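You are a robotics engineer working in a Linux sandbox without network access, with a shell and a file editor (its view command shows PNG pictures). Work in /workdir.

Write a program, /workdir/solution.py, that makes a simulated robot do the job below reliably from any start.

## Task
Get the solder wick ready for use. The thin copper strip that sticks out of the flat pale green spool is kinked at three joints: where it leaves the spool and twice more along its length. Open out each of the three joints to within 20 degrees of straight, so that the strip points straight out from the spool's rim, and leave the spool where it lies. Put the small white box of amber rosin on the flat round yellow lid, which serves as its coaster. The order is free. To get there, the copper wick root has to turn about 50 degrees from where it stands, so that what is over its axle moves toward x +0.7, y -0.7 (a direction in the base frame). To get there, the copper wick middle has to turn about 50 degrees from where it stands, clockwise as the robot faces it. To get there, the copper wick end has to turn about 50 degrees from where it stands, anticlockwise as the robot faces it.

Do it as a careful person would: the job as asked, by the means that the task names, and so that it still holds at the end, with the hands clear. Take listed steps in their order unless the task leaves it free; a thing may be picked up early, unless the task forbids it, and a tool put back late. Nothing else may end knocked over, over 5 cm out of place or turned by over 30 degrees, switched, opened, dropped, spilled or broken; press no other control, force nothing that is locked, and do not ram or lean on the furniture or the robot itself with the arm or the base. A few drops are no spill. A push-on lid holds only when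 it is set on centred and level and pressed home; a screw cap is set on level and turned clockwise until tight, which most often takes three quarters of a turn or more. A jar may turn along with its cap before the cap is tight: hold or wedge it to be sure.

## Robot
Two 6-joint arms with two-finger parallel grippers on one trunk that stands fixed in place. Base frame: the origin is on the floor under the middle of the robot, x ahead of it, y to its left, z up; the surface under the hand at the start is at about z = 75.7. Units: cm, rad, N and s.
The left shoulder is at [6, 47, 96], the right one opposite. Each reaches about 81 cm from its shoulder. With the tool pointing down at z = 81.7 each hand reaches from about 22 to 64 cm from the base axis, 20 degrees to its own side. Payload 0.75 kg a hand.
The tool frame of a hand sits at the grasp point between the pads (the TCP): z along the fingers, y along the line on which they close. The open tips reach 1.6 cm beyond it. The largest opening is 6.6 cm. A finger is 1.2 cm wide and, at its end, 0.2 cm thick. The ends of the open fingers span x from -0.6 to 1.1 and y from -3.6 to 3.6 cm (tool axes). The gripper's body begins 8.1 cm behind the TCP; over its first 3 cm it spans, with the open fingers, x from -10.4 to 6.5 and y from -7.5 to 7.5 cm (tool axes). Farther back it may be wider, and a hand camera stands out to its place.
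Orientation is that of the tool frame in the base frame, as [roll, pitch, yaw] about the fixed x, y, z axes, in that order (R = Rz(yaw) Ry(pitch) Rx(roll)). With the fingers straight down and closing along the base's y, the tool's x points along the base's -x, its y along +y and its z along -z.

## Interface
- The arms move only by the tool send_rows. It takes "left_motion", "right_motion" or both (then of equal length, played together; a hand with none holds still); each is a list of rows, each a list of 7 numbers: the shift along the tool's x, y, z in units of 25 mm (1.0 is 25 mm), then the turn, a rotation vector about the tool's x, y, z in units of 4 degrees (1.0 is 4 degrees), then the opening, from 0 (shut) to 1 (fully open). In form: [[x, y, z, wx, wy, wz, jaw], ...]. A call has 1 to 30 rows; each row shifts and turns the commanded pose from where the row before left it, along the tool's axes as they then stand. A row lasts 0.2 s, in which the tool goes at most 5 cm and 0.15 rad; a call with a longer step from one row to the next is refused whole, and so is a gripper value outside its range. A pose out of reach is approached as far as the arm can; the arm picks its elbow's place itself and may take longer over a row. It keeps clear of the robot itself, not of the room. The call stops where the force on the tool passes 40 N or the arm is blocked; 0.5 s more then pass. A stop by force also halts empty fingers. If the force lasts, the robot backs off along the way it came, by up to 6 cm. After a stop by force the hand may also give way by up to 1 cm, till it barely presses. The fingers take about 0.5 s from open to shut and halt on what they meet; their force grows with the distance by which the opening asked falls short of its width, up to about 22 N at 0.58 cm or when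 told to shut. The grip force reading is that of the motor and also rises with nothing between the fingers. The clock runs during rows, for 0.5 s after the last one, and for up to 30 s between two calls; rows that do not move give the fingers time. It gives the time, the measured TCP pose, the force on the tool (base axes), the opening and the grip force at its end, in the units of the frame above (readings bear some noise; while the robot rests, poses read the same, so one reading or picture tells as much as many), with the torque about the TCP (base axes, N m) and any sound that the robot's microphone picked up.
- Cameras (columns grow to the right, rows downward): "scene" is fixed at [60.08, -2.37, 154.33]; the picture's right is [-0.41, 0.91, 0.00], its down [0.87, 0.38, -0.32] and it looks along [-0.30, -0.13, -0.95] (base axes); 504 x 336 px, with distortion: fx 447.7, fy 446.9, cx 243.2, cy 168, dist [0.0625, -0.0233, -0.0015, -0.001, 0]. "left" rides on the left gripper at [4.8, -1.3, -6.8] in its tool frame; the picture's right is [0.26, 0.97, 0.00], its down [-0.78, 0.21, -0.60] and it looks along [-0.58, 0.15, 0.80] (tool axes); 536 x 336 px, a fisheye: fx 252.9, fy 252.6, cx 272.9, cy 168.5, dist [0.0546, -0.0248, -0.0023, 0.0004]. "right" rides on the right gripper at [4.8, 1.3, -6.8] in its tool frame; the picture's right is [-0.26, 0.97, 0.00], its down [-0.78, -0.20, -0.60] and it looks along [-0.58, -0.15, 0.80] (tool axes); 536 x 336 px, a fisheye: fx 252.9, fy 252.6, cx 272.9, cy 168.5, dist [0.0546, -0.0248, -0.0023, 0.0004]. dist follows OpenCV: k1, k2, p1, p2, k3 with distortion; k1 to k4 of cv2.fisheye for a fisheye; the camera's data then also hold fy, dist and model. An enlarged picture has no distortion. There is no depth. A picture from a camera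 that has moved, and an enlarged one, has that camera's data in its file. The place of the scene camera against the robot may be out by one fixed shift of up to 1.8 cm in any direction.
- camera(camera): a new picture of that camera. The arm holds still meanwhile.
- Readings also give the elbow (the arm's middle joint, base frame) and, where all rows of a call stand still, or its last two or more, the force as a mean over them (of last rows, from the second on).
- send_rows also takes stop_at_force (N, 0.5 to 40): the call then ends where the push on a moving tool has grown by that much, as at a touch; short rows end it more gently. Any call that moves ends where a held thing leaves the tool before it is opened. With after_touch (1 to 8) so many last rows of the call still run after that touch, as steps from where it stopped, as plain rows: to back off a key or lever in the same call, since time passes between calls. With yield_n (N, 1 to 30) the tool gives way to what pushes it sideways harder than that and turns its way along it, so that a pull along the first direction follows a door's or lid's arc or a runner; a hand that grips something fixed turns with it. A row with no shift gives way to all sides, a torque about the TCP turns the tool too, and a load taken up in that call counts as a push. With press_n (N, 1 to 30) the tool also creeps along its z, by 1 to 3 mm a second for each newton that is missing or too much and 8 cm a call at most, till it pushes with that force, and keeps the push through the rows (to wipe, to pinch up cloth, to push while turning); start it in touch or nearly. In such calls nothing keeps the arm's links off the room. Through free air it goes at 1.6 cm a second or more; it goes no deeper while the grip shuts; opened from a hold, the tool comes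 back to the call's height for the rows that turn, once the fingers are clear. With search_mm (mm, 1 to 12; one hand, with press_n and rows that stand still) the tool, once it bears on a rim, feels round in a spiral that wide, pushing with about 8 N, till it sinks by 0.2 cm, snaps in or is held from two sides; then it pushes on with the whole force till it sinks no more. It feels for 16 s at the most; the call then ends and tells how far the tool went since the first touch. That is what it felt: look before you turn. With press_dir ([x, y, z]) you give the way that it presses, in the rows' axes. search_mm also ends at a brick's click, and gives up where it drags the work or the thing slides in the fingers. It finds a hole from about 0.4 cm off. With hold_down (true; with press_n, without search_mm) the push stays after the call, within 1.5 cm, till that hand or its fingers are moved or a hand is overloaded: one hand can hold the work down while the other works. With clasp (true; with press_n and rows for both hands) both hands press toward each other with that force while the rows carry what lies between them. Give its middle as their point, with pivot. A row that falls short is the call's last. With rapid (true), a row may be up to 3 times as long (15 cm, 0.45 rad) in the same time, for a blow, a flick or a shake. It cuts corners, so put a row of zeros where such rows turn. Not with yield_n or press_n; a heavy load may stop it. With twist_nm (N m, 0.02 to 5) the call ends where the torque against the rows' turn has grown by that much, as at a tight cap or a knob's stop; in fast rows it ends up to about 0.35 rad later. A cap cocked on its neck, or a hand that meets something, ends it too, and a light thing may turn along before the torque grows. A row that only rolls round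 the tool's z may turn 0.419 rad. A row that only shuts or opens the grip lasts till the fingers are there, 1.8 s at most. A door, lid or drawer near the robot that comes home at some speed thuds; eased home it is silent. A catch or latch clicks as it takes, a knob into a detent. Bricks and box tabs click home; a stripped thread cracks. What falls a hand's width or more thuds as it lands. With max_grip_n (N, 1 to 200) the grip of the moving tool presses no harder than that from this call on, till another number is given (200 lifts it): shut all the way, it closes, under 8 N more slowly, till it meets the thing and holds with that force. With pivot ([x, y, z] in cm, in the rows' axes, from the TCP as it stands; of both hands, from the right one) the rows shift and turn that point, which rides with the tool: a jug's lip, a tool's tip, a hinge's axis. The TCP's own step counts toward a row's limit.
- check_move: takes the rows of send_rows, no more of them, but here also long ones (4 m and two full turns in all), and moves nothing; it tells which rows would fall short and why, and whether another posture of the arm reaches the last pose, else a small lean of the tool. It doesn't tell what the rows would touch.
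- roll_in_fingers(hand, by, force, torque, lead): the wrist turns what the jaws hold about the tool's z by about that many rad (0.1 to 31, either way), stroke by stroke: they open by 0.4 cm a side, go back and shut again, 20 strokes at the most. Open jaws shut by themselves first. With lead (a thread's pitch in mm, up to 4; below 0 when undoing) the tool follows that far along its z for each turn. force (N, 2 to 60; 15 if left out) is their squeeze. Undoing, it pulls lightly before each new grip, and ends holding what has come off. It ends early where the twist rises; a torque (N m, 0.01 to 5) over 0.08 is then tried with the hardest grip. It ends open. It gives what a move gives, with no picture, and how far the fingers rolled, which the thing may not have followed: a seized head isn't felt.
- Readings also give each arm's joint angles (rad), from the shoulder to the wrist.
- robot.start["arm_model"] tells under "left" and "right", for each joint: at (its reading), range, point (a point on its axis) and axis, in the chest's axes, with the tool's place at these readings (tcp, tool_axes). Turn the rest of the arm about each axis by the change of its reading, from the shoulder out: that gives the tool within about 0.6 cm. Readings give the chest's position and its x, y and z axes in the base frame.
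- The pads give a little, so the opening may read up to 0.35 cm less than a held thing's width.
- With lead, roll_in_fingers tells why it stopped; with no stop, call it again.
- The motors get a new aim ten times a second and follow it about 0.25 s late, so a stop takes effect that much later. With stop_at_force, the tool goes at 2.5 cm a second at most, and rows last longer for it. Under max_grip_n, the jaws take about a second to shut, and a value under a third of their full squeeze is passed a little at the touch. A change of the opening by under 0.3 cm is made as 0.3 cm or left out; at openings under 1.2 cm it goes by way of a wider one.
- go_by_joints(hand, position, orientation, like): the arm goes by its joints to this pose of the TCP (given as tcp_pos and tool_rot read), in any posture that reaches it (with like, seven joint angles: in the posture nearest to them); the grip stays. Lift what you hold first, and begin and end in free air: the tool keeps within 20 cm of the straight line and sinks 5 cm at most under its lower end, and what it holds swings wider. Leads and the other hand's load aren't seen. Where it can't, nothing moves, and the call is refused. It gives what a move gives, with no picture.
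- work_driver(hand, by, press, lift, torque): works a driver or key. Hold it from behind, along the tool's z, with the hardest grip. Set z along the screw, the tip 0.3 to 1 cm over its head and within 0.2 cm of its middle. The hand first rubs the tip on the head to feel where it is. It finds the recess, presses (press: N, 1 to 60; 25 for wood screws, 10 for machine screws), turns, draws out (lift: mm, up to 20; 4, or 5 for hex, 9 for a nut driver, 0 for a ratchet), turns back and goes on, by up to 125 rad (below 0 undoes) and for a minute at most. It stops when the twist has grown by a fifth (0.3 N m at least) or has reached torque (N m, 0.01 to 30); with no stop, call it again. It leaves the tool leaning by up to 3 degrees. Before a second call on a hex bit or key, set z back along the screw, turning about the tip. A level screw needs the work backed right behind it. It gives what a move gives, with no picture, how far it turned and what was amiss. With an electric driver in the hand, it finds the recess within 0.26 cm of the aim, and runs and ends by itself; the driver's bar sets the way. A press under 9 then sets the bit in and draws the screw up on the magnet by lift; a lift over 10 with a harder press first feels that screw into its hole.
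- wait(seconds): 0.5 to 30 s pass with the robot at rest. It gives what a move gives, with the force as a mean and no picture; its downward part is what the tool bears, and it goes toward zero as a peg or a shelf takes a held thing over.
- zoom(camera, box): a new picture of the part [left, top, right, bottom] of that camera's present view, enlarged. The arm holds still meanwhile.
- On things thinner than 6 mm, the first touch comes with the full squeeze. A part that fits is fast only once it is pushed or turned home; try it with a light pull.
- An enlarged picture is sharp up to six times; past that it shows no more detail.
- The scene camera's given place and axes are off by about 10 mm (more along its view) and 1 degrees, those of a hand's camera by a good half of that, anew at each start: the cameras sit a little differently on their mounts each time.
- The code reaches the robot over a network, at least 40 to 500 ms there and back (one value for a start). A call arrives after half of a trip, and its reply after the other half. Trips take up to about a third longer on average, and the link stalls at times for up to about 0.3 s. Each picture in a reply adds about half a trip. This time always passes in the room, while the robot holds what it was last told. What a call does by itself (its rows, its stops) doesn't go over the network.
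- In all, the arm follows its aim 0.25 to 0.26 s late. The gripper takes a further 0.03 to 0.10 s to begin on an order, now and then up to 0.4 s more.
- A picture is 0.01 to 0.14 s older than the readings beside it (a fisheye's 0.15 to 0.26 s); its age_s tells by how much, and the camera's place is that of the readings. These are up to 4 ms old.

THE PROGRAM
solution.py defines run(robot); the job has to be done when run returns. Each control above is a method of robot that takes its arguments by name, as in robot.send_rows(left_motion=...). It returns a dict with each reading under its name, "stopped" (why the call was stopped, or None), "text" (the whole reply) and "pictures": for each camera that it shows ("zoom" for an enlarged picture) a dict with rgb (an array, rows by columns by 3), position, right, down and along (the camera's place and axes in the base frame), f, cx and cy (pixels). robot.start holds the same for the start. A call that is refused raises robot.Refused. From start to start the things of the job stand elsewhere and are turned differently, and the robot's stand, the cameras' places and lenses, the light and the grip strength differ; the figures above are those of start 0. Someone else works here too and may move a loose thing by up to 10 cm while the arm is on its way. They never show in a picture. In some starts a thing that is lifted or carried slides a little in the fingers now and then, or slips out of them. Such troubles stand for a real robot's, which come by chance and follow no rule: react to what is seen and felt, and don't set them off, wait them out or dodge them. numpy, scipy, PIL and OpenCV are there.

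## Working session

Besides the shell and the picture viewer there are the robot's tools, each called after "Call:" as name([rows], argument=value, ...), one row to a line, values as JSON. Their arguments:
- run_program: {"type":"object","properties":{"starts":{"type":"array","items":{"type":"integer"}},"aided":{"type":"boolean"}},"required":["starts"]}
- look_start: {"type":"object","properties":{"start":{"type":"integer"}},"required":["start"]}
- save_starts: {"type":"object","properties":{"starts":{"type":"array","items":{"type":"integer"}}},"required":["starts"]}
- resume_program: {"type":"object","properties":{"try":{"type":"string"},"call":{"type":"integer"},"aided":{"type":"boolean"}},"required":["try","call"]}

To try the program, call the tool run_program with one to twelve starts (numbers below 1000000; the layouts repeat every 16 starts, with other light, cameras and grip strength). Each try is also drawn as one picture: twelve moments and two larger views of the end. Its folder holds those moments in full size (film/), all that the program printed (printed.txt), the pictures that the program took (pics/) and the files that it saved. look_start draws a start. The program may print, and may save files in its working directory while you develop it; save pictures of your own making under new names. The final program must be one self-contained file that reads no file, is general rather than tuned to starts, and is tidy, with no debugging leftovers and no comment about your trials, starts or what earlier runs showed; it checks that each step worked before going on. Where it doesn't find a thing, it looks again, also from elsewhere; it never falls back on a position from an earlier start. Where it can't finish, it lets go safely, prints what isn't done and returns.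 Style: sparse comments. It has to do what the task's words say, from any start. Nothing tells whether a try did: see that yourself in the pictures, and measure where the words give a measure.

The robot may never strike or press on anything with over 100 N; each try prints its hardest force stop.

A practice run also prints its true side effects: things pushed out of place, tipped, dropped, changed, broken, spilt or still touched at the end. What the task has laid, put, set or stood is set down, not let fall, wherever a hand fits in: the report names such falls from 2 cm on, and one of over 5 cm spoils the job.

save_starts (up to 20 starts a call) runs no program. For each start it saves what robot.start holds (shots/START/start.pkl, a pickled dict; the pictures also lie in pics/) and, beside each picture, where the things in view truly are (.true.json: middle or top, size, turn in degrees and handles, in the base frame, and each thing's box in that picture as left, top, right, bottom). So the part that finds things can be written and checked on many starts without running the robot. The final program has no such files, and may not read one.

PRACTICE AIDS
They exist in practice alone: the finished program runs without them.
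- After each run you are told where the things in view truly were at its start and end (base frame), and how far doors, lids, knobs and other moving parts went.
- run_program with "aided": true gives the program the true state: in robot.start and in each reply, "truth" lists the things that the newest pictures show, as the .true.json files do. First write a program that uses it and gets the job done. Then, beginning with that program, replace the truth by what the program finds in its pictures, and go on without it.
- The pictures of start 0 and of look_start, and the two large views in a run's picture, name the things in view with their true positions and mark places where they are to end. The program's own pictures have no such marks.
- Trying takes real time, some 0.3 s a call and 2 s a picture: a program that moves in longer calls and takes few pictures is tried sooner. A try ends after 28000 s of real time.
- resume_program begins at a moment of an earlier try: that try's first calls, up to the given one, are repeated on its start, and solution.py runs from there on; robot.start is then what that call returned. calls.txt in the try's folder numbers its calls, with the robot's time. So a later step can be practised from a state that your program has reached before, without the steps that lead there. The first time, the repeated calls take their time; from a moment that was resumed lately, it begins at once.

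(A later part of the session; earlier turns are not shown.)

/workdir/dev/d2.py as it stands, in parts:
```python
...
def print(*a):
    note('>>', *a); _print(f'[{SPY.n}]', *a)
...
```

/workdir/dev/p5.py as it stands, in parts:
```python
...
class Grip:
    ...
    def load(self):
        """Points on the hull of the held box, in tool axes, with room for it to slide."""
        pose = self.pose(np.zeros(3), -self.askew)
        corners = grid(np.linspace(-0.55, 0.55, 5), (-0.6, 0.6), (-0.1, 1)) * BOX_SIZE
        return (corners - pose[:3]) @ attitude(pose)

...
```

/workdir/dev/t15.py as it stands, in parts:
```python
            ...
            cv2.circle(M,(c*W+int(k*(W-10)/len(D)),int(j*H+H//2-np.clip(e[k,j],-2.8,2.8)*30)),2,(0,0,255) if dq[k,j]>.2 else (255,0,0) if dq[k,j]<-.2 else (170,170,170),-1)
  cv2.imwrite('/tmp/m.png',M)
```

Call:
run_program(starts=[168,169,170,171,172,173,174,175])

```text
start 168: the program ran to its end; ended at 237 s after 166 calls; force stops 0; side effects: none; picture: runs/032_start168/film.png
truly, at the start (base frame, cm): copper wick root middle [43.5, -13.3, 75.9], turned to 49.9 degrees (shut -60.0, open 60.0); copper wick middle middle [44.4, -14.2, 76.5], turned to -50.0 degrees (shut -60.0, open 60.0); copper wick end middle [45.3, -15.2, 77.2], turned to 50.0 degrees (shut -60.0, open 60.0); rosin box middle [56.8, -9.5, 76.1], turned 110.0 degrees; flux tub lid middle [54.0, -1.1, 75.4], turned -90.0 degrees; microscope cord middle [58.3, -41.9, 85.1]; flux paste tub middle [41.3, -35.0, 77.8], turned -57.0 degrees; battery cell pack middle [53.0, -39.3, 78.2], turned -90.0 degrees; heat tape roll middle [51.9, -39.5, 77.0], turned -90.0 degrees; microscope head middle [36.2, -50.0, 104.8], slid to -0.0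 (shut -2.0, open 2.0); dust blower middle [36.8, -44.7, 78.8]; solder wick spool middle [42.0, -11.0, 75.4], turned -90.0 degrees; grey chip middle [39.6, -54.2, 76.1], turned -94.0 degrees; microscope plug middle [72.5, -32.5, 79.2], turned -90.0 degrees; green chip middle [40.8, -55.6, 76.1], turned -94.0 degrees; paste jar lid middle [43.5, -58.1, 76.4], turned -90.0 degrees
truly, at the end (base frame, cm): copper wick root middle [43.9, -13.4, 75.2], turned to -9.2 degrees (shut -60.0, open 60.0); copper wick middle middle [45.1, -14.4, 75.0], turned to 8.7 degrees (shut -60.0, open 60.0); copper wick end middle [46.2, -15.7, 75.0], turned to 0.3 degrees (shut -60.0, open 60.0); rosin box middle [54.2, -1.1, 77.0], turned 126.0 degrees; flux tub lid middle [54.1, -1.0, 75.4], turned -90.0 degrees; solder wick spool middle [42.2, -11.0, 75.4], turned -88.0 degrees; flux paste tub middle [41.3, -35.0, 77.8], turned -57.0 degrees; microscope head middle [36.2, -50.0, 104.8], slid to -0.0 (shut -2.0, open 2.0); dust blower middle [36.8, -44.7, 78.8]
truly, parts that move: copper wick root turns from -60 (shut) to 60 (open) degrees: 49.9 at the start, -9.7 to 49.9 on the way, -9.2 at the end; copper wick middle turns from -60 (shut) to 60 (open) degrees: -50 at the start, -53.5 to 10.3 on the way, 8.7 at the end; copper wick end turns from -60 (shut) to 60 (open) degrees: 50 at the start, 0.3 to 50 on the way, 0.3 at the end; microscope head slides from -20 (shut) to 20 (open) mm: -0 at the start, -0 to -0 on the way, -0 at the end; ports drawer slides from 0 (shut) to 95 (open) mm: 0 at the start, 0 to 0 on the way, 0 at the end; motors drawer slides from 0 (shut) to 95 (open) mm: 0 at the start, 0 to 0 on the way, 0 at the end; keys drawer slides from 0 (shut) to 95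 (open) mm: 0 at the start, 0 to 0 on the way, 0 at the end; trays drawer slides from 0 (shut) to 95 (open) mm: 0 at the start, 0 to 0 on the way, 0 at the end
Looking again: the right camera lost the box
The strip is straight and the box stands on the lid.

start 169: the program ran to its end; ended at 180 s after 150 calls; force stops 0; side effects: none; picture: runs/032_start169/film.png
truly, at the start (base frame, cm): rosin box middle [49.7, 2.0, 76.1], turned -106.0 degrees; flux tub lid middle [51.0, 10.0, 75.4], turned -90.0 degrees; flux paste tub middle [36.5, -20.2, 77.8], turned 138.0 degrees; dust blower middle [36.8, -29.7, 78.8]; microscope head middle [36.2, -35.0, 104.8], slid to -0.0 (shut -2.0, open 2.0); zoom knob middle [32.2, -37.3, 99.7], turned to 0.0 degrees (shut 0.0, open 270.0); ring light thumbscrew middle [33.8, -39.3, 97.1], turned to -0.0 degrees (shut 0.0, open 360.0); solder wick spool middle [42.0, 4.0, 75.4], turned -90.0 degrees; battery cell pack middle [53.0, -24.3, 78.2], turned -90.0 degrees; heat tape roll middle [51.9, -24.5, 77.0], turned -90.0 degrees; microscope cord middle [58.3, -26.9, 85.1]; focus knob middle [46.1, -42.6, 96.5], turned to -0.2 degrees (shut -300.0, open 300.0); grey chip middle [39.6, -39.2, 76.1], turned -94.0 degrees; green chip middle [40.8, -40.6, 76.1], turned -94.0 degrees; solder paste jar middle [36.6, -43.0, 77.5], turned 10.0 degrees; speakers drawer middle [65.3, 16.3, 86.1], slid to 0.0 (shut 0.0, open 9.5)
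truly, at the end (base frame, cm): rosin box middle [51.3, 9.6, 77.0], turned -49.0 degrees; flux tub lid middle [51.3, 9.9, 75.4], turned -90.0 degrees; zoom knob middle [32.2, -37.3, 99.7], turned to 0.0 degrees (shut 0.0, open 270.0); microscope head middle [36.2, -35.0, 104.8], slid to -0.0 (shut -2.0, open 2.0); ring light thumbscrew middle [33.8, -39.3, 97.1], turned to -0.0 degrees (shut 0.0, open 360.0); flux paste tub middle [36.5, -20.2, 77.8], turned 138.0 degrees; dust blower middle [36.8, -29.7, 78.8]; solder wick spool middle [41.6, 4.6, 75.4], turned -93.0 degrees; solder paste jar middle [36.6, -43.0, 77.5], turned 10.0 degrees; grey chip middle [39.6, -39.2, 76.1], turned -94.0 degrees; soldering iron middle [27.1, -49.5, 76.4], turned 180.0 degrees; green chip middle [40.8, -40.6, 76.1], turned -94.0 degrees
truly, parts that move: microscope head slides from -20 (shut) to 20 (open) mm: -0 at the start, -0 to -0 on the way, -0 at the end; zoom knob turns from 0 (shut) to 270 (open) degrees: 0 at the start, 0 to 0 on the way, 0 at the end; ring light thumbscrew turns from 0 (shut) to 360 (open) degrees: -0 at the start, -0 to -0 on the way, -0 at the end; focus knob turns from -300 (shut) to 300 (open) degrees: -0.2 at the start, -0.2 to -0.2 on the way, -0.2 at the end; speakers drawer slides from 0 (shut) to 95 (open) mm: 0 at the start, 0 to 0 on the way, 0 at the end; motors drawer slides from 0 (shut) to 95 (open) mm: 0 at the start, 0 to 0 on the way, 0 at the end; cameras drawer slides from 0 (shut) to 95 (open) mm: 0 at the start, 0 to 0 on the way, 0 at the end; ports drawer slides from 0 (shut) to 95 (open) mm: 0 at the start, 0 to 0 on the way, 0 at the end
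The strip is straight and the box stands on the lid.

start 170: the program ran to its end; ended at 322 s after 239 calls; force stops 0; side effects: none; picture: runs/032_start170/film.png
truly, at the start (base frame, cm): rosin box middle [49.8, -20.0, 76.1], turned 146.0 degrees; flux tub lid middle [59.0, 3.4, 75.4], turned -90.0 degrees; microscope head middle [41.2, -45.0, 104.8], slid to 0.05 (shut -2.0, open 2.0); zoom knob middle [37.2, -47.3, 99.8], turned to 0.0 degrees (shut 0.0, open 270.0); flux paste tub middle [42.3, -31.0, 77.8], turned 67.0 degrees; dust blower middle [41.8, -39.6, 78.8]; solder wick spool middle [47.0, -6.0, 75.4], turned -90.0 degrees; battery cell pack middle [58.0, -34.3, 78.2], turned -90.0 degrees; heat tape roll middle [56.9, -34.5, 77.0], turned -90.0 degrees; microscope cord middle [63.3, -36.9, 85.1]; grey chip middle [44.6, -49.2, 76.1], turned -94.0 degrees; green chip middle [45.8, -50.6, 76.1], turned -94.0 degrees; solder paste jar middle [41.6, -53.0, 77.5], turned 10.0 degrees; ports drawer middle [73.3, -3.6, 86.1], slid to 0.0 (shut 0.0, open 9.5)
truly, at the end (base frame, cm): rosin box middle [58.7, 3.4, 77.0], turned 142.0 degrees; flux tub lid middle [58.9, 3.4, 75.4], turned -90.0 degrees; zoom knob middle [37.2, -47.3, 99.8], turned to 0.0 degrees (shut 0.0, open 270.0); flux paste tub middle [42.3, -31.0, 77.8], turned 67.0 degrees; microscope head middle [41.2, -45.0, 104.8], slid to 0.05 (shut -2.0, open 2.0); ring light thumbscrew middle [38.8, -49.3, 97.2], turned to 0.0 degrees (shut 0.0, open 360.0); dust blower middle [41.8, -39.6, 78.8]
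truly, parts that move: microscope head slides from -20 (shut) to 20 (open) mm: 0.5 at the start, 0.5 to 0.5 on the way, 0.5 at the end; zoom knob turns from 0 (shut) to 270 (open) degrees: 0 at the start, 0 to 0 on the way, 0 at the end; ports drawer slides from 0 (shut) to 95 (open) mm: 0 at the start, 0 to 0 on the way, 0 at the end; copper wick root turns from -60 (shut) to 60 (open) degrees: 49.9 at the start, -9.8 to 49.9 on the way, -8.4 at the end; copper wick middle turns from -60 (shut) to 60 (open) degrees: -50 at the start, -53.3 to 9.9 on the way, 7.3 at the end; copper wick end turns from -60 (shut) to 60 (open) degrees: 50 at the start, 0.9 to 50 on the way, 0.9 at the end; keys drawer slides from 0 (shut) to 95 (open) mm: 0 at the start, 0 to 0 on the way, 0 at the end; suckers drawer slides from 0 (shut) to 95 (open) mm: 0 at the start, 0 to 0 on the way, 0 at the end
The strip is straight and the box stands on the lid.

start 171: the program ran to its end; ended at 231 s after 185 calls; force stops 0; side effects: none; picture: runs/032_start171/film.png
truly, at the start (base frame, cm): copper wick middle middle [44.4, -9.2, 76.5], turned to -50.0 degrees (shut -60.0, open 60.0); rosin box middle [53.5, -9.7, 76.1], turned -71.0 degrees; flux tub lid middle [54.0, 3.5, 75.4], turned -90.0 degrees; ring light switch middle [43.0, -41.1, 102.3], turned to 44.0 degrees (shut 0.0, open 44.0); flux paste tub middle [42.6, -32.2, 77.8], turned -82.0 degrees; microscope cord middle [58.3, -36.9, 85.1]; battery cell pack middle [53.0, -34.3, 78.2], turned -90.0 degrees; heat tape roll middle [51.9, -34.5, 77.0], turned -90.0 degrees; dust blower middle [36.8, -39.6, 78.8]; microscope head middle [36.2, -45.0, 104.8], slid to -0.0 (shut -2.0, open 2.0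); solder wick spool middle [42.0, -6.0, 75.4], turned -90.0 degrees; focus knob middle [46.1, -52.6, 96.5], turned to -0.2 degrees (shut -300.0, open 300.0); grey chip middle [39.6, -49.2, 76.1], turned -94.0 degrees; microscope plug middle [72.5, -27.5, 79.2], turned -90.0 degrees; green chip middle [40.8, -50.6, 76.1], turned -94.0 degrees; ports drawer middle [68.3, -3.5, 86.1], slid to 0.0 (shut 0.0, open 9.5)
truly, at the end (base frame, cm): rosin box middle [53.9, 3.6, 77.0], turned -39.0 degrees; flux tub lid middle [53.9, 3.5, 75.4], turned -90.0 degrees; microscope head middle [36.2, -45.0, 104.8], slid to -0.0 (shut -2.0, open 2.0); dust blower middle [36.8, -39.6, 78.8]; ring light switch middle [43.0, -41.1, 102.3], turned to 44.0 degrees (shut 0.0, open 44.0); flux paste tub middle [42.6, -32.2, 77.8], turned -82.0 degrees; solder wick spool middle [42.3, -6.2, 75.4], turned -88.0 degrees
truly, parts that move: copper wick middle turns from -60 (shut) to 60 (open) degrees: -50 at the start, -51.1 to 11.1 on the way, 4.7 at the end; ring light switch turns from 0 (shut) to 44 (open) degrees: 44 at the start, 44 to 44 on the way, 44 at the end; microscope head slides from -20 (shut) to 20 (open) mm: -0 at the start, -0 to -0 on the way, -0 at the end; focus knob turns from -300 (shut) to 300 (open) degrees: -0.2 at the start, -0.2 to -0.2 on the way, -0.2 at the end; ports drawer slides from 0 (shut) to 95 (open) mm: 0 at the start, 0 to 0 on the way, 0 at the end; motors drawer slides from 0 (shut) to 95 (open) mm: 0 at the start, 0 to 0 on the way, 0 at the end; speakers drawer slides from 0 (shut) to 95 (open) mm: 0 at the start, 0 to 0 on the way, 0 at the end; cameras drawer slides from 0 (shut) to 95 (open) mm: 0 at the start, 0 to 0 on the way, 0 at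 the end
The strip is straight and the box stands on the lid.

start 172: the program ran to its end; ended at 219 s after 188 calls; force stops 0; side effects: none; picture: runs/032_start172/film.png
truly, at the start (base frame, cm): copper wick root middle [43.5, -13.3, 75.9], turned to 49.9 degrees (shut -60.0, open 60.0); copper wick middle middle [44.4, -14.2, 76.5], turned to -50.0 degrees (shut -60.0, open 60.0); copper wick end middle [45.3, -15.2, 77.2], turned to 50.0 degrees (shut -60.0, open 60.0); rosin box middle [42.5, -17.6, 76.1], turned -67.0 degrees; flux tub lid middle [51.1, -5.0, 75.4], turned -90.0 degrees; ring light switch middle [42.9, -46.2, 102.3], turned to 44.0 degrees (shut 0.0, open 44.0); microscope head middle [36.2, -50.0, 104.8], slid to -0.0 (shut -2.0, open 2.0); microscope cord middle [58.3, -41.9, 85.1]; battery cell pack middle [53.0, -39.3, 78.2], turned -90.0 degrees; heat tape roll middle [51.9, -39.5, 77.0], turned -90.0 degrees; dust blower middle [36.8, -44.7, 78.8]; flux paste tub middle [34.6, -36.1, 77.8], turned -6.0 degrees; focus knob middle [46.1, -57.6, 96.5], turned to -0.2 degrees (shut -300.0, open 300.0); grey chip middle [39.6, -54.2, 76.1], turned -94.0 degrees; green chip middle [40.8, -55.6, 76.1], turned -94.0 degrees; paste jar lid middle [43.5, -58.1, 76.4], turned -90.0 degrees
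truly, at the end (base frame, cm): rosin box middle [51.2, -5.1, 77.0], turned -10.0 degrees; flux tub lid middle [51.3, -4.9, 75.4], turned -90.0 degrees; flux paste tub middle [34.6, -36.1, 77.8], turned -6.0 degrees; solder wick spool middle [42.0, -10.4, 75.4], turned -85.0 degrees; microscope head middle [36.2, -50.0, 104.8], slid to -0.0 (shut -2.0, open 2.0); dust blower middle [36.8, -44.7, 78.8]; ring light switch middle [42.9, -46.2, 102.3], turned to 44.0 degrees (shut 0.0, open 44.0)
truly, parts that move: copper wick root turns from -60 (shut) to 60 (open) degrees: 49.9 at the start, -10 to 49.9 on the way, -8.9 at the end; copper wick middle turns from -60 (shut) to 60 (open) degrees: -50 at the start, -50.7 to 10.3 on the way, 8.2 at the end; copper wick end turns from -60 (shut) to 60 (open) degrees: 50 at the start, 0.6 to 50 on the way, 0.6 at the end; ring light switch turns from 0 (shut) to 44 (open) degrees: 44 at the start, 44 to 44 on the way, 44 at the end; microscope head slides from -20 (shut) to 20 (open) mm: -0 at the start, -0 to -0 on the way, -0 at the end; focus knob turns from -300 (shut) to 300 (open) degrees: -0.2 at the start, -0.2 to -0.2 on the way, -0.2 at the end; speakers drawer slides from 0 (shut) to 95 (open) mm: 0 at the start, 0 to 0 on the way, 0 at the end; motors drawer slides from 0 (shut) to 95 (open) mm: 0 at the start, 0 to 0 on the way, 0 at the end
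The strip is straight and the box stands on the lid.

start 173: the program ran to its end; ended at 393 s after 250 calls; force stops 0; side effects: none; picture: runs/032_start173/film.png
truly, at the start (base frame, cm): copper wick end middle [50.3, -5.2, 77.2], turned to 50.0 degrees (shut -60.0, open 60.0); rosin box middle [57.0, -14.3, 76.1], turned -171.0 degrees; flux tub lid middle [56.0, 5.0, 75.4], turned -90.0 degrees; microscope head middle [41.2, -40.0, 104.8], slid to -0.0 (shut -2.0, open 2.0); zoom knob middle [37.2, -42.3, 99.7], turned to 0.0 degrees (shut 0.0, open 270.0); flux paste tub middle [41.4, -25.8, 77.8], turned 23.0 degrees; dust blower middle [41.8, -34.7, 78.8]; solder wick spool middle [47.0, -1.0, 75.4], turned -90.0 degrees; battery cell pack middle [58.0, -29.4, 78.2], turned -90.0 degrees; heat tape roll middle [56.9, -29.5, 77.0], turned -90.0 degrees; cameras drawer middle [70.3, 18.0, 86.1], slid to 0.0 (shut 0.0, open 9.5); microscope cord middle [63.3, -31.9, 85.1]; speakers drawer middle [70.3, 11.3, 86.1], slid to 0.0 (shut 0.0, open 9.5); motors drawer middle [70.3, 4.6, 86.1], slid to 0.0 (shut 0.0, open 9.5); chips drawer middle [70.3, 18.0, 81.4], slid to 0.0 (shut 0.0, open 9.5); shields drawer middle [70.3, 11.3, 81.4], slid to 0.0 (shut 0.0, open 9.5)
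truly, at the end (base frame, cm): copper wick end middle [51.3, -5.8, 75.1], turned to 3.4 degrees (shut -60.0, open 60.0); rosin box middle [56.2, 4.9, 77.0], turned -132.0 degrees; flux tub lid middle [56.2, 5.1, 75.4], turned -91.0 degrees; zoom knob middle [37.2, -42.3, 99.7], turned to 0.0 degrees (shut 0.0, open 270.0); flux paste tub middle [41.4, -25.8, 77.8], turned 23.0 degrees; microscope head middle [41.2, -40.0, 104.8], slid to -0.0 (shut -2.0, open 2.0); ring light thumbscrew middle [38.8, -44.3, 97.1], turned to -0.0 degrees (shut 0.0, open 360.0); dust blower middle [41.8, -34.7, 78.8]
truly, parts that move: copper wick end turns from -60 (shut) to 60 (open) degrees: 50 at the start, 3.4 to 50 on the way, 3.4 at the end; microscope head slides from -20 (shut) to 20 (open) mm: -0 at the start, -0 to -0 on the way, -0 at the end; zoom knob turns from 0 (shut) to 270 (open) degrees: 0 at the start, 0 to 0 on the way, 0 at the end; cameras drawer slides from 0 (shut) to 95 (open) mm: 0 at the start, 0 to 0 on the way, 0 at the end; speakers drawer slides from 0 (shut) to 95 (open) mm: 0 at the start, 0 to 0 on the way, 0 at the end; motors drawer slides from 0 (shut) to 95 (open) mm: 0 at the start, 0 to 0 on the way, 0 at the end; chips drawer slides from 0 (shut) to 95 (open) mm: 0 at the start, 0 to 0 on the way, 0 at the end; shields drawer slides from 0 (shut) to 95 (open) mm: 0 at the start, 0 to 0 on the way, 0 at the end
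The strip is straight and the box stands on the lid.

start 174: the program ran to its end; ended at 187 s after 154 calls; force stops 0; side effects: none; picture: runs/032_start174/film.png
truly, at the start (base frame, cm): rosin box middle [48.2, 4.0, 76.1], turned 21.0 degrees; flux tub lid middle [57.8, 10.0, 75.4], turned -90.0 degrees; ring light switch middle [43.0, -31.1, 102.3], turned to 44.0 degrees (shut 0.0, open 44.0); flux paste tub middle [42.1, -22.3, 77.8], turned -83.0 degrees; microscope head middle [36.2, -35.0, 104.8], slid to -0.0 (shut -2.0, open 2.0); dust blower middle [36.8, -29.6, 78.8]; solder wick spool middle [42.0, 4.0, 75.4], turned -90.0 degrees; battery cell pack middle [53.0, -24.3, 78.2], turned -90.0 degrees; heat tape roll middle [51.9, -24.5, 77.0], turned -90.0 degrees; microscope cord middle [58.3, -26.9, 85.1]; focus knob middle [46.1, -42.6, 96.5], turned to -0.2 degrees (shut -300.0, open 300.0); grey chip middle [39.6, -39.2, 76.1], turned -94.0 degrees; green chip middle [40.8, -40.6, 76.1], turned -94.0 degrees; solder paste jar middle [36.6, -43.0, 77.5], turned 10.0 degrees; paste jar lid middle [43.5, -43.1, 76.4], turned -90.0 degrees; cameras drawer middle [72.1, 23.0, 86.1], slid to 0.0 (shut 0.0, open 9.5)
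truly, at the end (base frame, cm): rosin box middle [58.0, 9.9, 77.0], turned -5.0 degrees; flux tub lid middle [57.8, 10.0, 75.4], turned -90.0 degrees; zoom knob middle [32.2, -37.3, 99.7], turned to 0.0 degrees (shut 0.0, open 270.0); microscope head middle [36.2, -35.0, 104.8], slid to -0.0 (shut -2.0, open 2.0); ring light switch middle [43.0, -31.1, 102.3], turned to 44.0 degrees (shut 0.0, open 44.0); dust blower middle [36.8, -29.6, 78.8]; flux paste tub middle [42.1, -22.3, 77.8], turned -83.0 degrees; solder wick spool middle [41.8, 4.4, 75.4], turned -87.0 degrees; solder paste jar middle [36.6, -43.0, 77.5], turned 10.0 degrees; grey chip middle [39.6, -39.2, 76.1], turned -94.0 degrees; soldering iron middle [27.1, -49.5, 76.4], turned 180.0 degrees; green chip middle [40.8, -40.6, 76.1], turned -94.0 degrees
truly, parts that move: ring light switch turns from 0 (shut) to 44 (open) degrees: 44 at the start, 44 to 44 on the way, 44 at the end; microscope head slides from -20 (shut) to 20 (open) mm: -0 at the start, -0 to -0 on the way, -0 at the end; focus knob turns from -300 (shut) to 300 (open) degrees: -0.2 at the start, -0.2 to -0.2 on the way, -0.2 at the end; cameras drawer slides from 0 (shut) to 95 (open) mm: 0 at the start, 0 to 0 on the way, 0 at the end; speakers drawer slides from 0 (shut) to 95 (open) mm: 0 at the start, 0 to 0 on the way, 0 at the end; motors drawer slides from 0 (shut) to 95 (open) mm: 0 at the start, 0 to 0 on the way, 0 at the end; chips drawer slides from 0 (shut) to 95 (open) mm: 0 at the start, 0 to 0 on the way, 0 at the end; shields drawer slides from 0 (shut) to 95 (open) mm: 0 at the start, 0 to 0 on the way, 0 at the end
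The strip is straight and the box stands on the lid.

start 175: the program ran to its end; ended at 192 s after 146 calls; force stops 0; side effects: none; picture: runs/032_start175/film.png
truly, at the start (base frame, cm): copper wick root middle [43.5, 6.8, 75.9], turned to 49.9 degrees (shut -60.0, open 60.0); copper wick middle middle [44.4, 5.8, 76.5], turned to -50.0 degrees (shut -60.0, open 60.0); copper wick end middle [45.3, 4.8, 77.2], turned to 50.0 degrees (shut -60.0, open 60.0); rosin box middle [52.6, 7.8, 76.1], turned -156.0 degrees; flux tub lid middle [49.7, 15.0, 75.4], turned -90.0 degrees; ring light switch middle [43.0, -26.1, 102.3], turned to 44.0 degrees (shut 0.0, open 44.0); microscope head middle [36.2, -30.0, 104.8], slid to -0.0 (shut -2.0, open 2.0); zoom knob middle [32.2, -32.3, 99.7], turned to 0.0 degrees (shut 0.0, open 270.0); cameras drawer middle [64.0, 28.0, 86.1], slid to 0.0 (shut 0.0, open 9.5); speakers drawer middle [64.0, 21.3, 86.1], slid to 0.0 (shut 0.0, open 9.5); flux paste tub middle [37.8, -15.3, 77.8], turned -9.0 degrees; chips drawer middle [64.0, 28.0, 81.4], slid to 0.0 (shut 0.0, open 9.5); shields drawer middle [64.0, 21.3, 81.4], slid to 0.0 (shut 0.0, open 9.5); motors drawer middle [64.0, 14.6, 86.1], slid to 0.0 (shut 0.0, open 9.5); dust blower middle [36.8, -24.6, 78.8]; parts cabinet middle [64.8, 18.0, 82.2], turned -90.0 degrees
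truly, at the end (base frame, cm): copper wick root middle [43.5, 6.8, 75.2], turned to -8.9 degrees (shut -60.0, open 60.0); copper wick middle middle [44.7, 5.7, 75.1], turned to 8.1 degrees (shut -60.0, open 60.0); copper wick end middle [45.8, 4.4, 75.0], turned to 0.6 degrees (shut -60.0, open 60.0); rosin box middle [49.8, 15.1, 77.0], turned -177.0 degrees; flux tub lid middle [49.8, 14.9, 75.4], turned -90.0 degrees; microscope head middle [36.2, -30.0, 104.8], slid to -0.0 (shut -2.0, open 2.0); ring light switch middle [43.0, -26.1, 102.3], turned to 44.0 degrees (shut 0.0, open 44.0); dust blower middle [36.8, -24.6, 78.8]; flux paste tub middle [37.8, -15.3, 77.8], turned -9.0 degrees; solder paste jar middle [36.6, -38.0, 77.5], turned 10.0 degrees; soldering iron middle [27.1, -44.5, 76.4], turned 180.0 degrees; solder wick spool middle [41.8, 9.2, 75.4], turned -88.0 degrees; grey chip middle [39.6, -34.2, 76.1], turned -94.0 degrees; green chip middle [40.8, -35.6, 76.1], turned -94.0 degrees; phone main board middle [34.5, -48.8, 77.3], turned -64.0 degrees; paste jar lid middle [43.5, -38.1, 76.4], turned -90.0 degrees
truly, parts that move: copper wick root turns from -60 (shut) to 60 (open) degrees: 49.9 at the start, -9.7 to 49.9 on the way, -8.9 at the end; copper wick middle turns from -60 (shut) to 60 (open) degrees: -50 at the start, -52.7 to 9.8 on the way, 8.1 at the end; copper wick end turns from -60 (shut) to 60 (open) degrees: 50 at the start, 0.6 to 50 on the way, 0.6 at the end; ring light switch turns from 0 (shut) to 44 (open) degrees: 44 at the start, 44 to 44 on the way, 44 at the end; microscope head slides from -20 (shut) to 20 (open) mm: -0 at the start, -0 to -0 on the way, -0 at the end; zoom knob turns from 0 (shut) to 270 (open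) degrees: 0 at the start, 0 to 0 on the way, 0 at the end; cameras drawer slides from 0 (shut) to 95 (open) mm: 0 at the start, 0 to 0 on the way, 0 at the end; speakers drawer slides from 0 (shut) to 95 (open) mm: 0 at the start, 0 to 0 on the way, 0 at the end
The strip is straight and the box stands on the lid.
```

```bash
cd /workdir; cat runs/031_start161/pics/103_zoom.json; echo; cat runs/031_start161/pics/184_zoom.json; echo; cat > dev/strips.py <<'E'
import sys, glob, json, os, cv2, numpy as np
def last_strip(d):
    js=sorted(glob.glob(d+'/pics/*_zoom.json'))
    hand=[]
    for j in js:
        m=json.load(open(j))
        hand.append((j,m))
    out=[]
    for j,m in hand:
        if m['position'][2]>120: continue
        im=cv2.imread(j[:-5]+'.png').astype(np.float32)+4
        b,g,r=im[...,0],im[...,1],im[...,2]
        # green fraction
        w=np.median(im.reshape(-1,3),0)
        red=np.log(r/w[2])-np.log(g/w[1]); blue=np.log(b/w[0])-np.log(g/w[1])
        gr=((red<-0.12)&(blue<0.1)&(blue>0.75*red)).mean()
        out.append((j,gr))
    return out
if __name__=='__main__':
    for d in sys.argv[1:]:
        print(d,[(os.path.basename(j)[:3],round(float(g),2)) for j,g in last_strip(d)])
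E
python3 dev/strips.py runs/031_* runs/032_*
```

```text
{"position": [44.82, -10.75, 88.58], "right": [-0.4904, 0.8679, -0.079], "down": [0.6111, 0.407, 0.6789], "along": [0.6213, 0.2846, -0.73], "f": 429.6, "cx": 136.4, "cy": 397.8, "age_s": 0.185}
{"position": [46.14, 0.03, 154.72], "right": [-0.5764, 0.8172, 0.0], "down": [0.8128, 0.5732, -0.1042], "along": [-0.0852, -0.0601, -0.9946], "f": 1361.4, "cx": 307.0, "cy": 106.4, "age_s": 0.043}
runs/031_start160 [('010', 0.01), ('012', 0.01), ('014', 0.01), ('015', 0.04), ('020', 0.04), ('026', 0.05), ('055', 0.05), ('080', 0.05), ('084', 0.06), ('087', 0.05), ('120', 0.05), ('124', 0.05), ('148', 0.05), ('160', 0.0), ('166', 0.0), ('170', 0.0), ('199', 0.0)]
runs/031_start161 [('010', 0.01), ('012', 0.0), ('015', 0.01), ('016', 0.04), ('020', 0.04), ('025', 0.06), ('053', 0.06), ('078', 0.06), ('103', 0.06), ('116', 0.0), ('121', 0.0), ('125', 0.0), ('155', 0.0)]
runs/031_start162 [('010', 0.0), ('012', 0.01), ('013', 0.04), ('019', 0.04), ('024', 0.04), ('050', 0.05), ('077', 0.05), ('101', 0.05), ('113', 0.0), ('118', 0.0), ('123', 0.0), ('146', 0.0)]
runs/031_start163 [('010', 0.02), ('012', 0.01), ('013', 0.03), ('018', 0.04), ('024', 0.05), ('050', 0.05), ('075', 0.05), ('079', 0.06), ('084', 0.05), ('112', 0.05), ('116', 0.05), ('120', 0.05), ('129', 0.01), ('131', 0.01), ('132', 0.04), ('136', 0.0), ('141', 0.0), ('145', 0.0), ('169', 0.0)]
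runs/031_start164 [('010', 0.01), ('012', 0.01), ('013', 0.04), ('017', 0.04), ('023', 0.05), ('051', 0.05), ('075', 0.05), ('104', 0.05), ('127', 0.05), ('139', 0.0), ('144', 0.0), ('156', 0.08), ('161', 0.07), ('164', 0.06), ('197', 0.0)]
runs/031_start165 [('010', 0.01), ('012', 0.0), ('013', 0.03), ('017', 0.05), ('023', 0.06), ('049', 0.06), ('075', 0.06), ('100', 0.06), ('112', 0.0), ('117', 0.0), ('121', 0.0), ('149', 0.0)]
runs/031_start166 [('010', 0.01), ('012', 0.01), ('014', 0.01), ('015', 0.05), ('019', 0.05), ('025', 0.09), ('053', 0.03), ('079', 0.07), ('105', 0.03), ('129', 0.01), ('141', 0.01), ('143', 0.01), ('145', 0.01), ('146', 0.04), ('151', 0.01), ('157', 0.0), ('161', 0.0), ('187', 0.01)]
runs/031_start167 [('010', 0.01), ('012', 0.01), ('015', 0.01), ('017', 0.01), ('018', 0.04), ('022', 0.05), ('027', 0.07), ('057', 0.07), ('083', 0.07), ('108', 0.07), ('121', 0.0), ('126', 0.0), ('131', 0.0), ('172', 0.0)]
runs/032_start168 [('010', 0.01), ('012', 0.01), ('013', 0.04), ('017', 0.05), ('023', 0.06), ('050', 0.06), ('075', 0.06), ('099', 0.06), ('111', 0.0), ('116', 0.01), ('129', 0.0), ('134', 0.0), ('138', 0.0), ('161', 0.0)]
runs/032_start169 [('010', 0.01), ('012', 0.01), ('013', 0.04), ('018', 0.05), ('024', 0.06), ('051', 0.06), ('074', 0.06), ('097', 0.06), ('110', 0.0), ('115', 0.0), ('119', 0.0), ('145', 0.01)]
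runs/032_start170 [('010', 0.0), ('012', 0.0), ('014', 0.01), ('015', 0.04), ('020', 0.04), ('026', 0.05), ('053', 0.05), ('077', 0.05), ('081', 0.06), ('106', 0.05), ('109', 0.06), ('122', 0.0), ('128', 0.0), ('132', 0.0), ('202', 0.0), ('205', 0.0), ('206', 0.03), ('210', 0.02), ('215', 0.01), ('219', 0.0), ('249', 0.0)]
runs/032_start171 [('010', 0.02), ('012', 0.02), ('014', 0.02), ('017', 0.02), ('018', 0.04), ('022', 0.05), ('026', 0.06), ('055', 0.06), ('080', 0.06), ('112', 0.07), ('134', 0.06), ('146', 0.0), ('151', 0.0), ('156', 0.0), ('185', 0.0)]
runs/032_start172 [('010', 0.01), ('012', 0.01), ('014', 0.01), ('015', 0.04), ('019', 0.04), ('025', 0.07), ('052', 0.07), ('077', 0.07), ('107', 0.07), ('130', 0.07), ('142', 0.0), ('147', 0.0), ('150', 0.0), ('184', 0.0)]
runs/032_start173 [('010', 0.0), ('012', 0.0), ('015', 0.0), ('016', 0.04), ('021', 0.04), ('026', 0.06), ('059', 0.06), ('082', 0.06), ('085', 0.07), ('090', 0.06), ('118', 0.06), ('122', 0.07), ('127', 0.06), ('136', 0.0), ('141', 0.0), ('146', 0.0), ('185', 0.0), ('226', 0.01), ('228', 0.01), ('229', 0.04), ('233', 0.0), ('238', 0.0), ('242', 0.0), ('258', 0.01)]
runs/032_start174 [('010', 0.01), ('012', 0.01), ('013', 0.03), ('018', 0.04), ('022', 0.04), ('049', 0.04), ('075', 0.04), ('078', 0.04), ('104', 0.04), ('117', 0.11), ('122', 0.07), ('126', 0.07), ('150', 0.01)]
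runs/032_start175 [('010', 0.01), ('012', 0.01), ('013', 0.04), ('018', 0.05), ('022', 0.05), ('049', 0.05), ('073', 0.05), ('099', 0.05), ('112', 0.0), ('117', 0.0), ('121', 0.0), ('142', 0.0)]
```

```bash
cd /workdir; python3 - <<'E'
import cv2,numpy as np
sel={'031_start161':('025','103'),'031_start162':('024','101'),'031_start163':('024','120'),'031_start165':('023','100'),'031_start166':('025','129'),
'031_start167':('027','108'),'032_start169':('024','097'),'032_start171':('026','134'),'032_start173':('026','127'),'032_start174':('022','104')}
tiles=[]
for d,(a,b) in sel.items():
    row=[]
    for n in (a,b):
        im=cv2.imread(f'runs/{d}/pics/{n}_zoom.png'); im=cv2.resize(im,(380,380*im.shape[0]//im.shape[1]))
        t=np.zeros((300,380,3),np.uint8); h=min(300,im.shape[0]); o=(im.shape[0]-h)//2; t[:h]=im[o:o+h]
        cv2.putText(t,d[-3:]+' '+n,(5,20),0,0.6,(0,0,255),2); row.append(t)
    tiles.append(np.hstack(row))
cv2.imwrite('/tmp/m.png',np.vstack([np.hstack(tiles[i:i+2]) for i in range(0,10,2)]))
E
```

```text
(no output)
```

View /tmp/m.png

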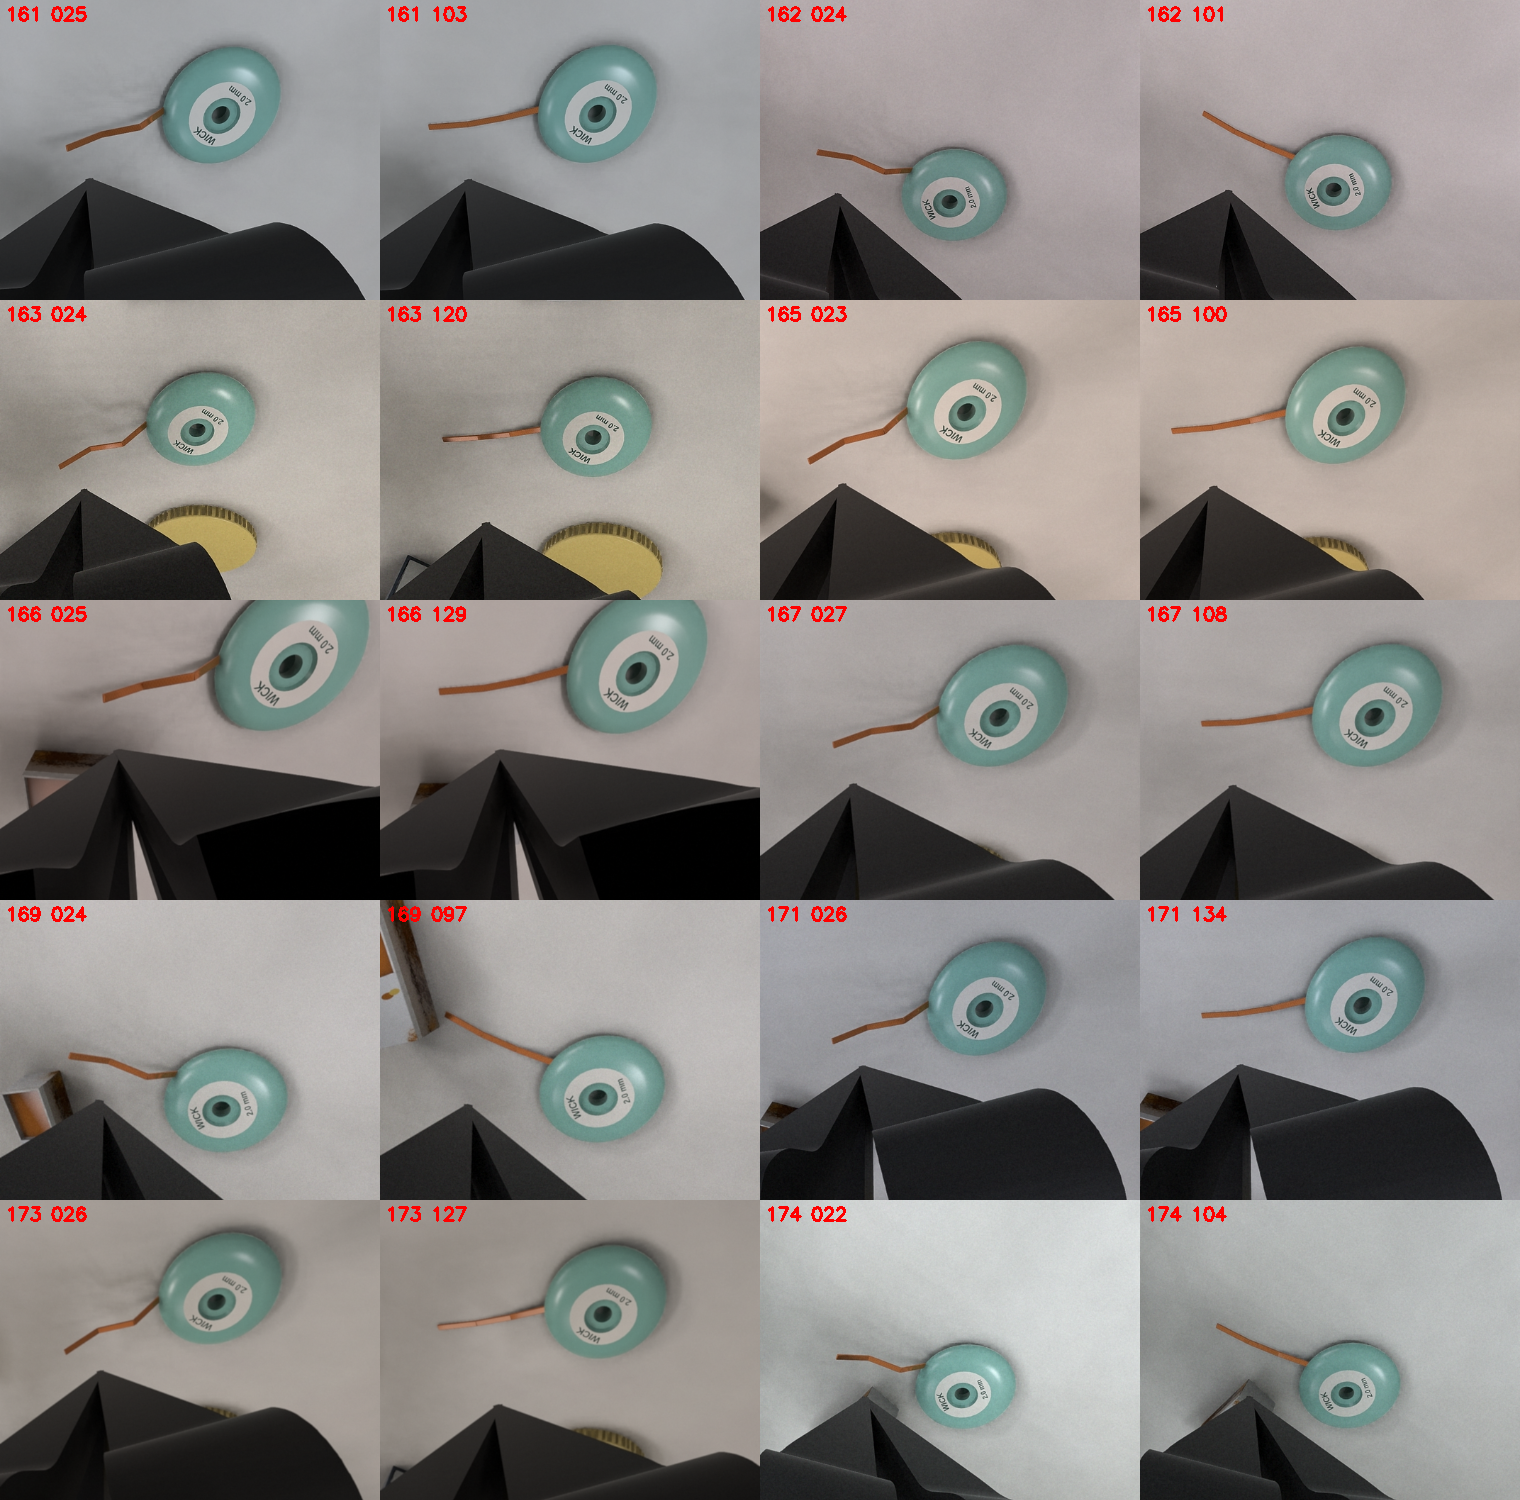

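```bash
cd /workdir; ls runs/031_start164/pics/*.png | xargs -n1 basename | tr '\n' ' '; echo; ls runs/032_start168/pics/*.png | xargs -n1 basename | tr '\n' ' '; python3 - <<'E'
import cv2,numpy as np,glob
rows=[]
for d,ns in (('031_start164',('139','144')),('032_start168',('111','116'))):
    sc=sorted(glob.glob(f'runs/{d}/pics/*_scene.png'))
    num=lambda p:int(p.split('/')[-1][:3])
    before=[p for p in sc if num(p)<int(ns[0])][-1]; after=[p for p in sc if num(p)>int(ns[1])][0]
    ims=[before]+[f'runs/{d}/pics/{n}_zoom.png' for n in ns]+[after]
    rows.append(np.hstack([cv2.resize(cv2.imread(p),(450,300)) for p in ims]))
cv2.imwrite('/tmp/m.png',np.vstack(rows))
E
```

```text
000_left.png 000_right.png 000_scene.png 004_scene.png 005_zoom.png 006_zoom.png 007_zoom.png 010_zoom.png 012_zoom.png 013_zoom.png 017_zoom.png 023_zoom.png 051_zoom.png 075_zoom.png 104_zoom.png 127_zoom.png 133_scene.png 134_zoom.png 135_zoom.png 136_zoom.png 139_zoom.png 144_zoom.png 150_scene.png 151_zoom.png 152_zoom.png 153_zoom.png 156_zoom.png 161_zoom.png 164_zoom.png 197_zoom.png 223_scene.png 224_zoom.png 225_zoom.png 226_zoom.png 
000_left.png 000_right.png 000_scene.png 004_scene.png 005_zoom.png 006_zoom.png 007_zoom.png 010_zoom.png 012_zoom.png 013_zoom.png 017_zoom.png 023_zoom.png 050_zoom.png 075_zoom.png 099_zoom.png 105_scene.png 106_zoom.png 107_zoom.png 108_zoom.png 111_zoom.png 116_zoom.png 123_scene.png 124_zoom.png 125_zoom.png 126_zoom.png 129_zoom.png 134_zoom.png 138_zoom.png 161_zoom.png 192_scene.png 193_zoom.png 194_zoom.png 195_zoom.png 
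```

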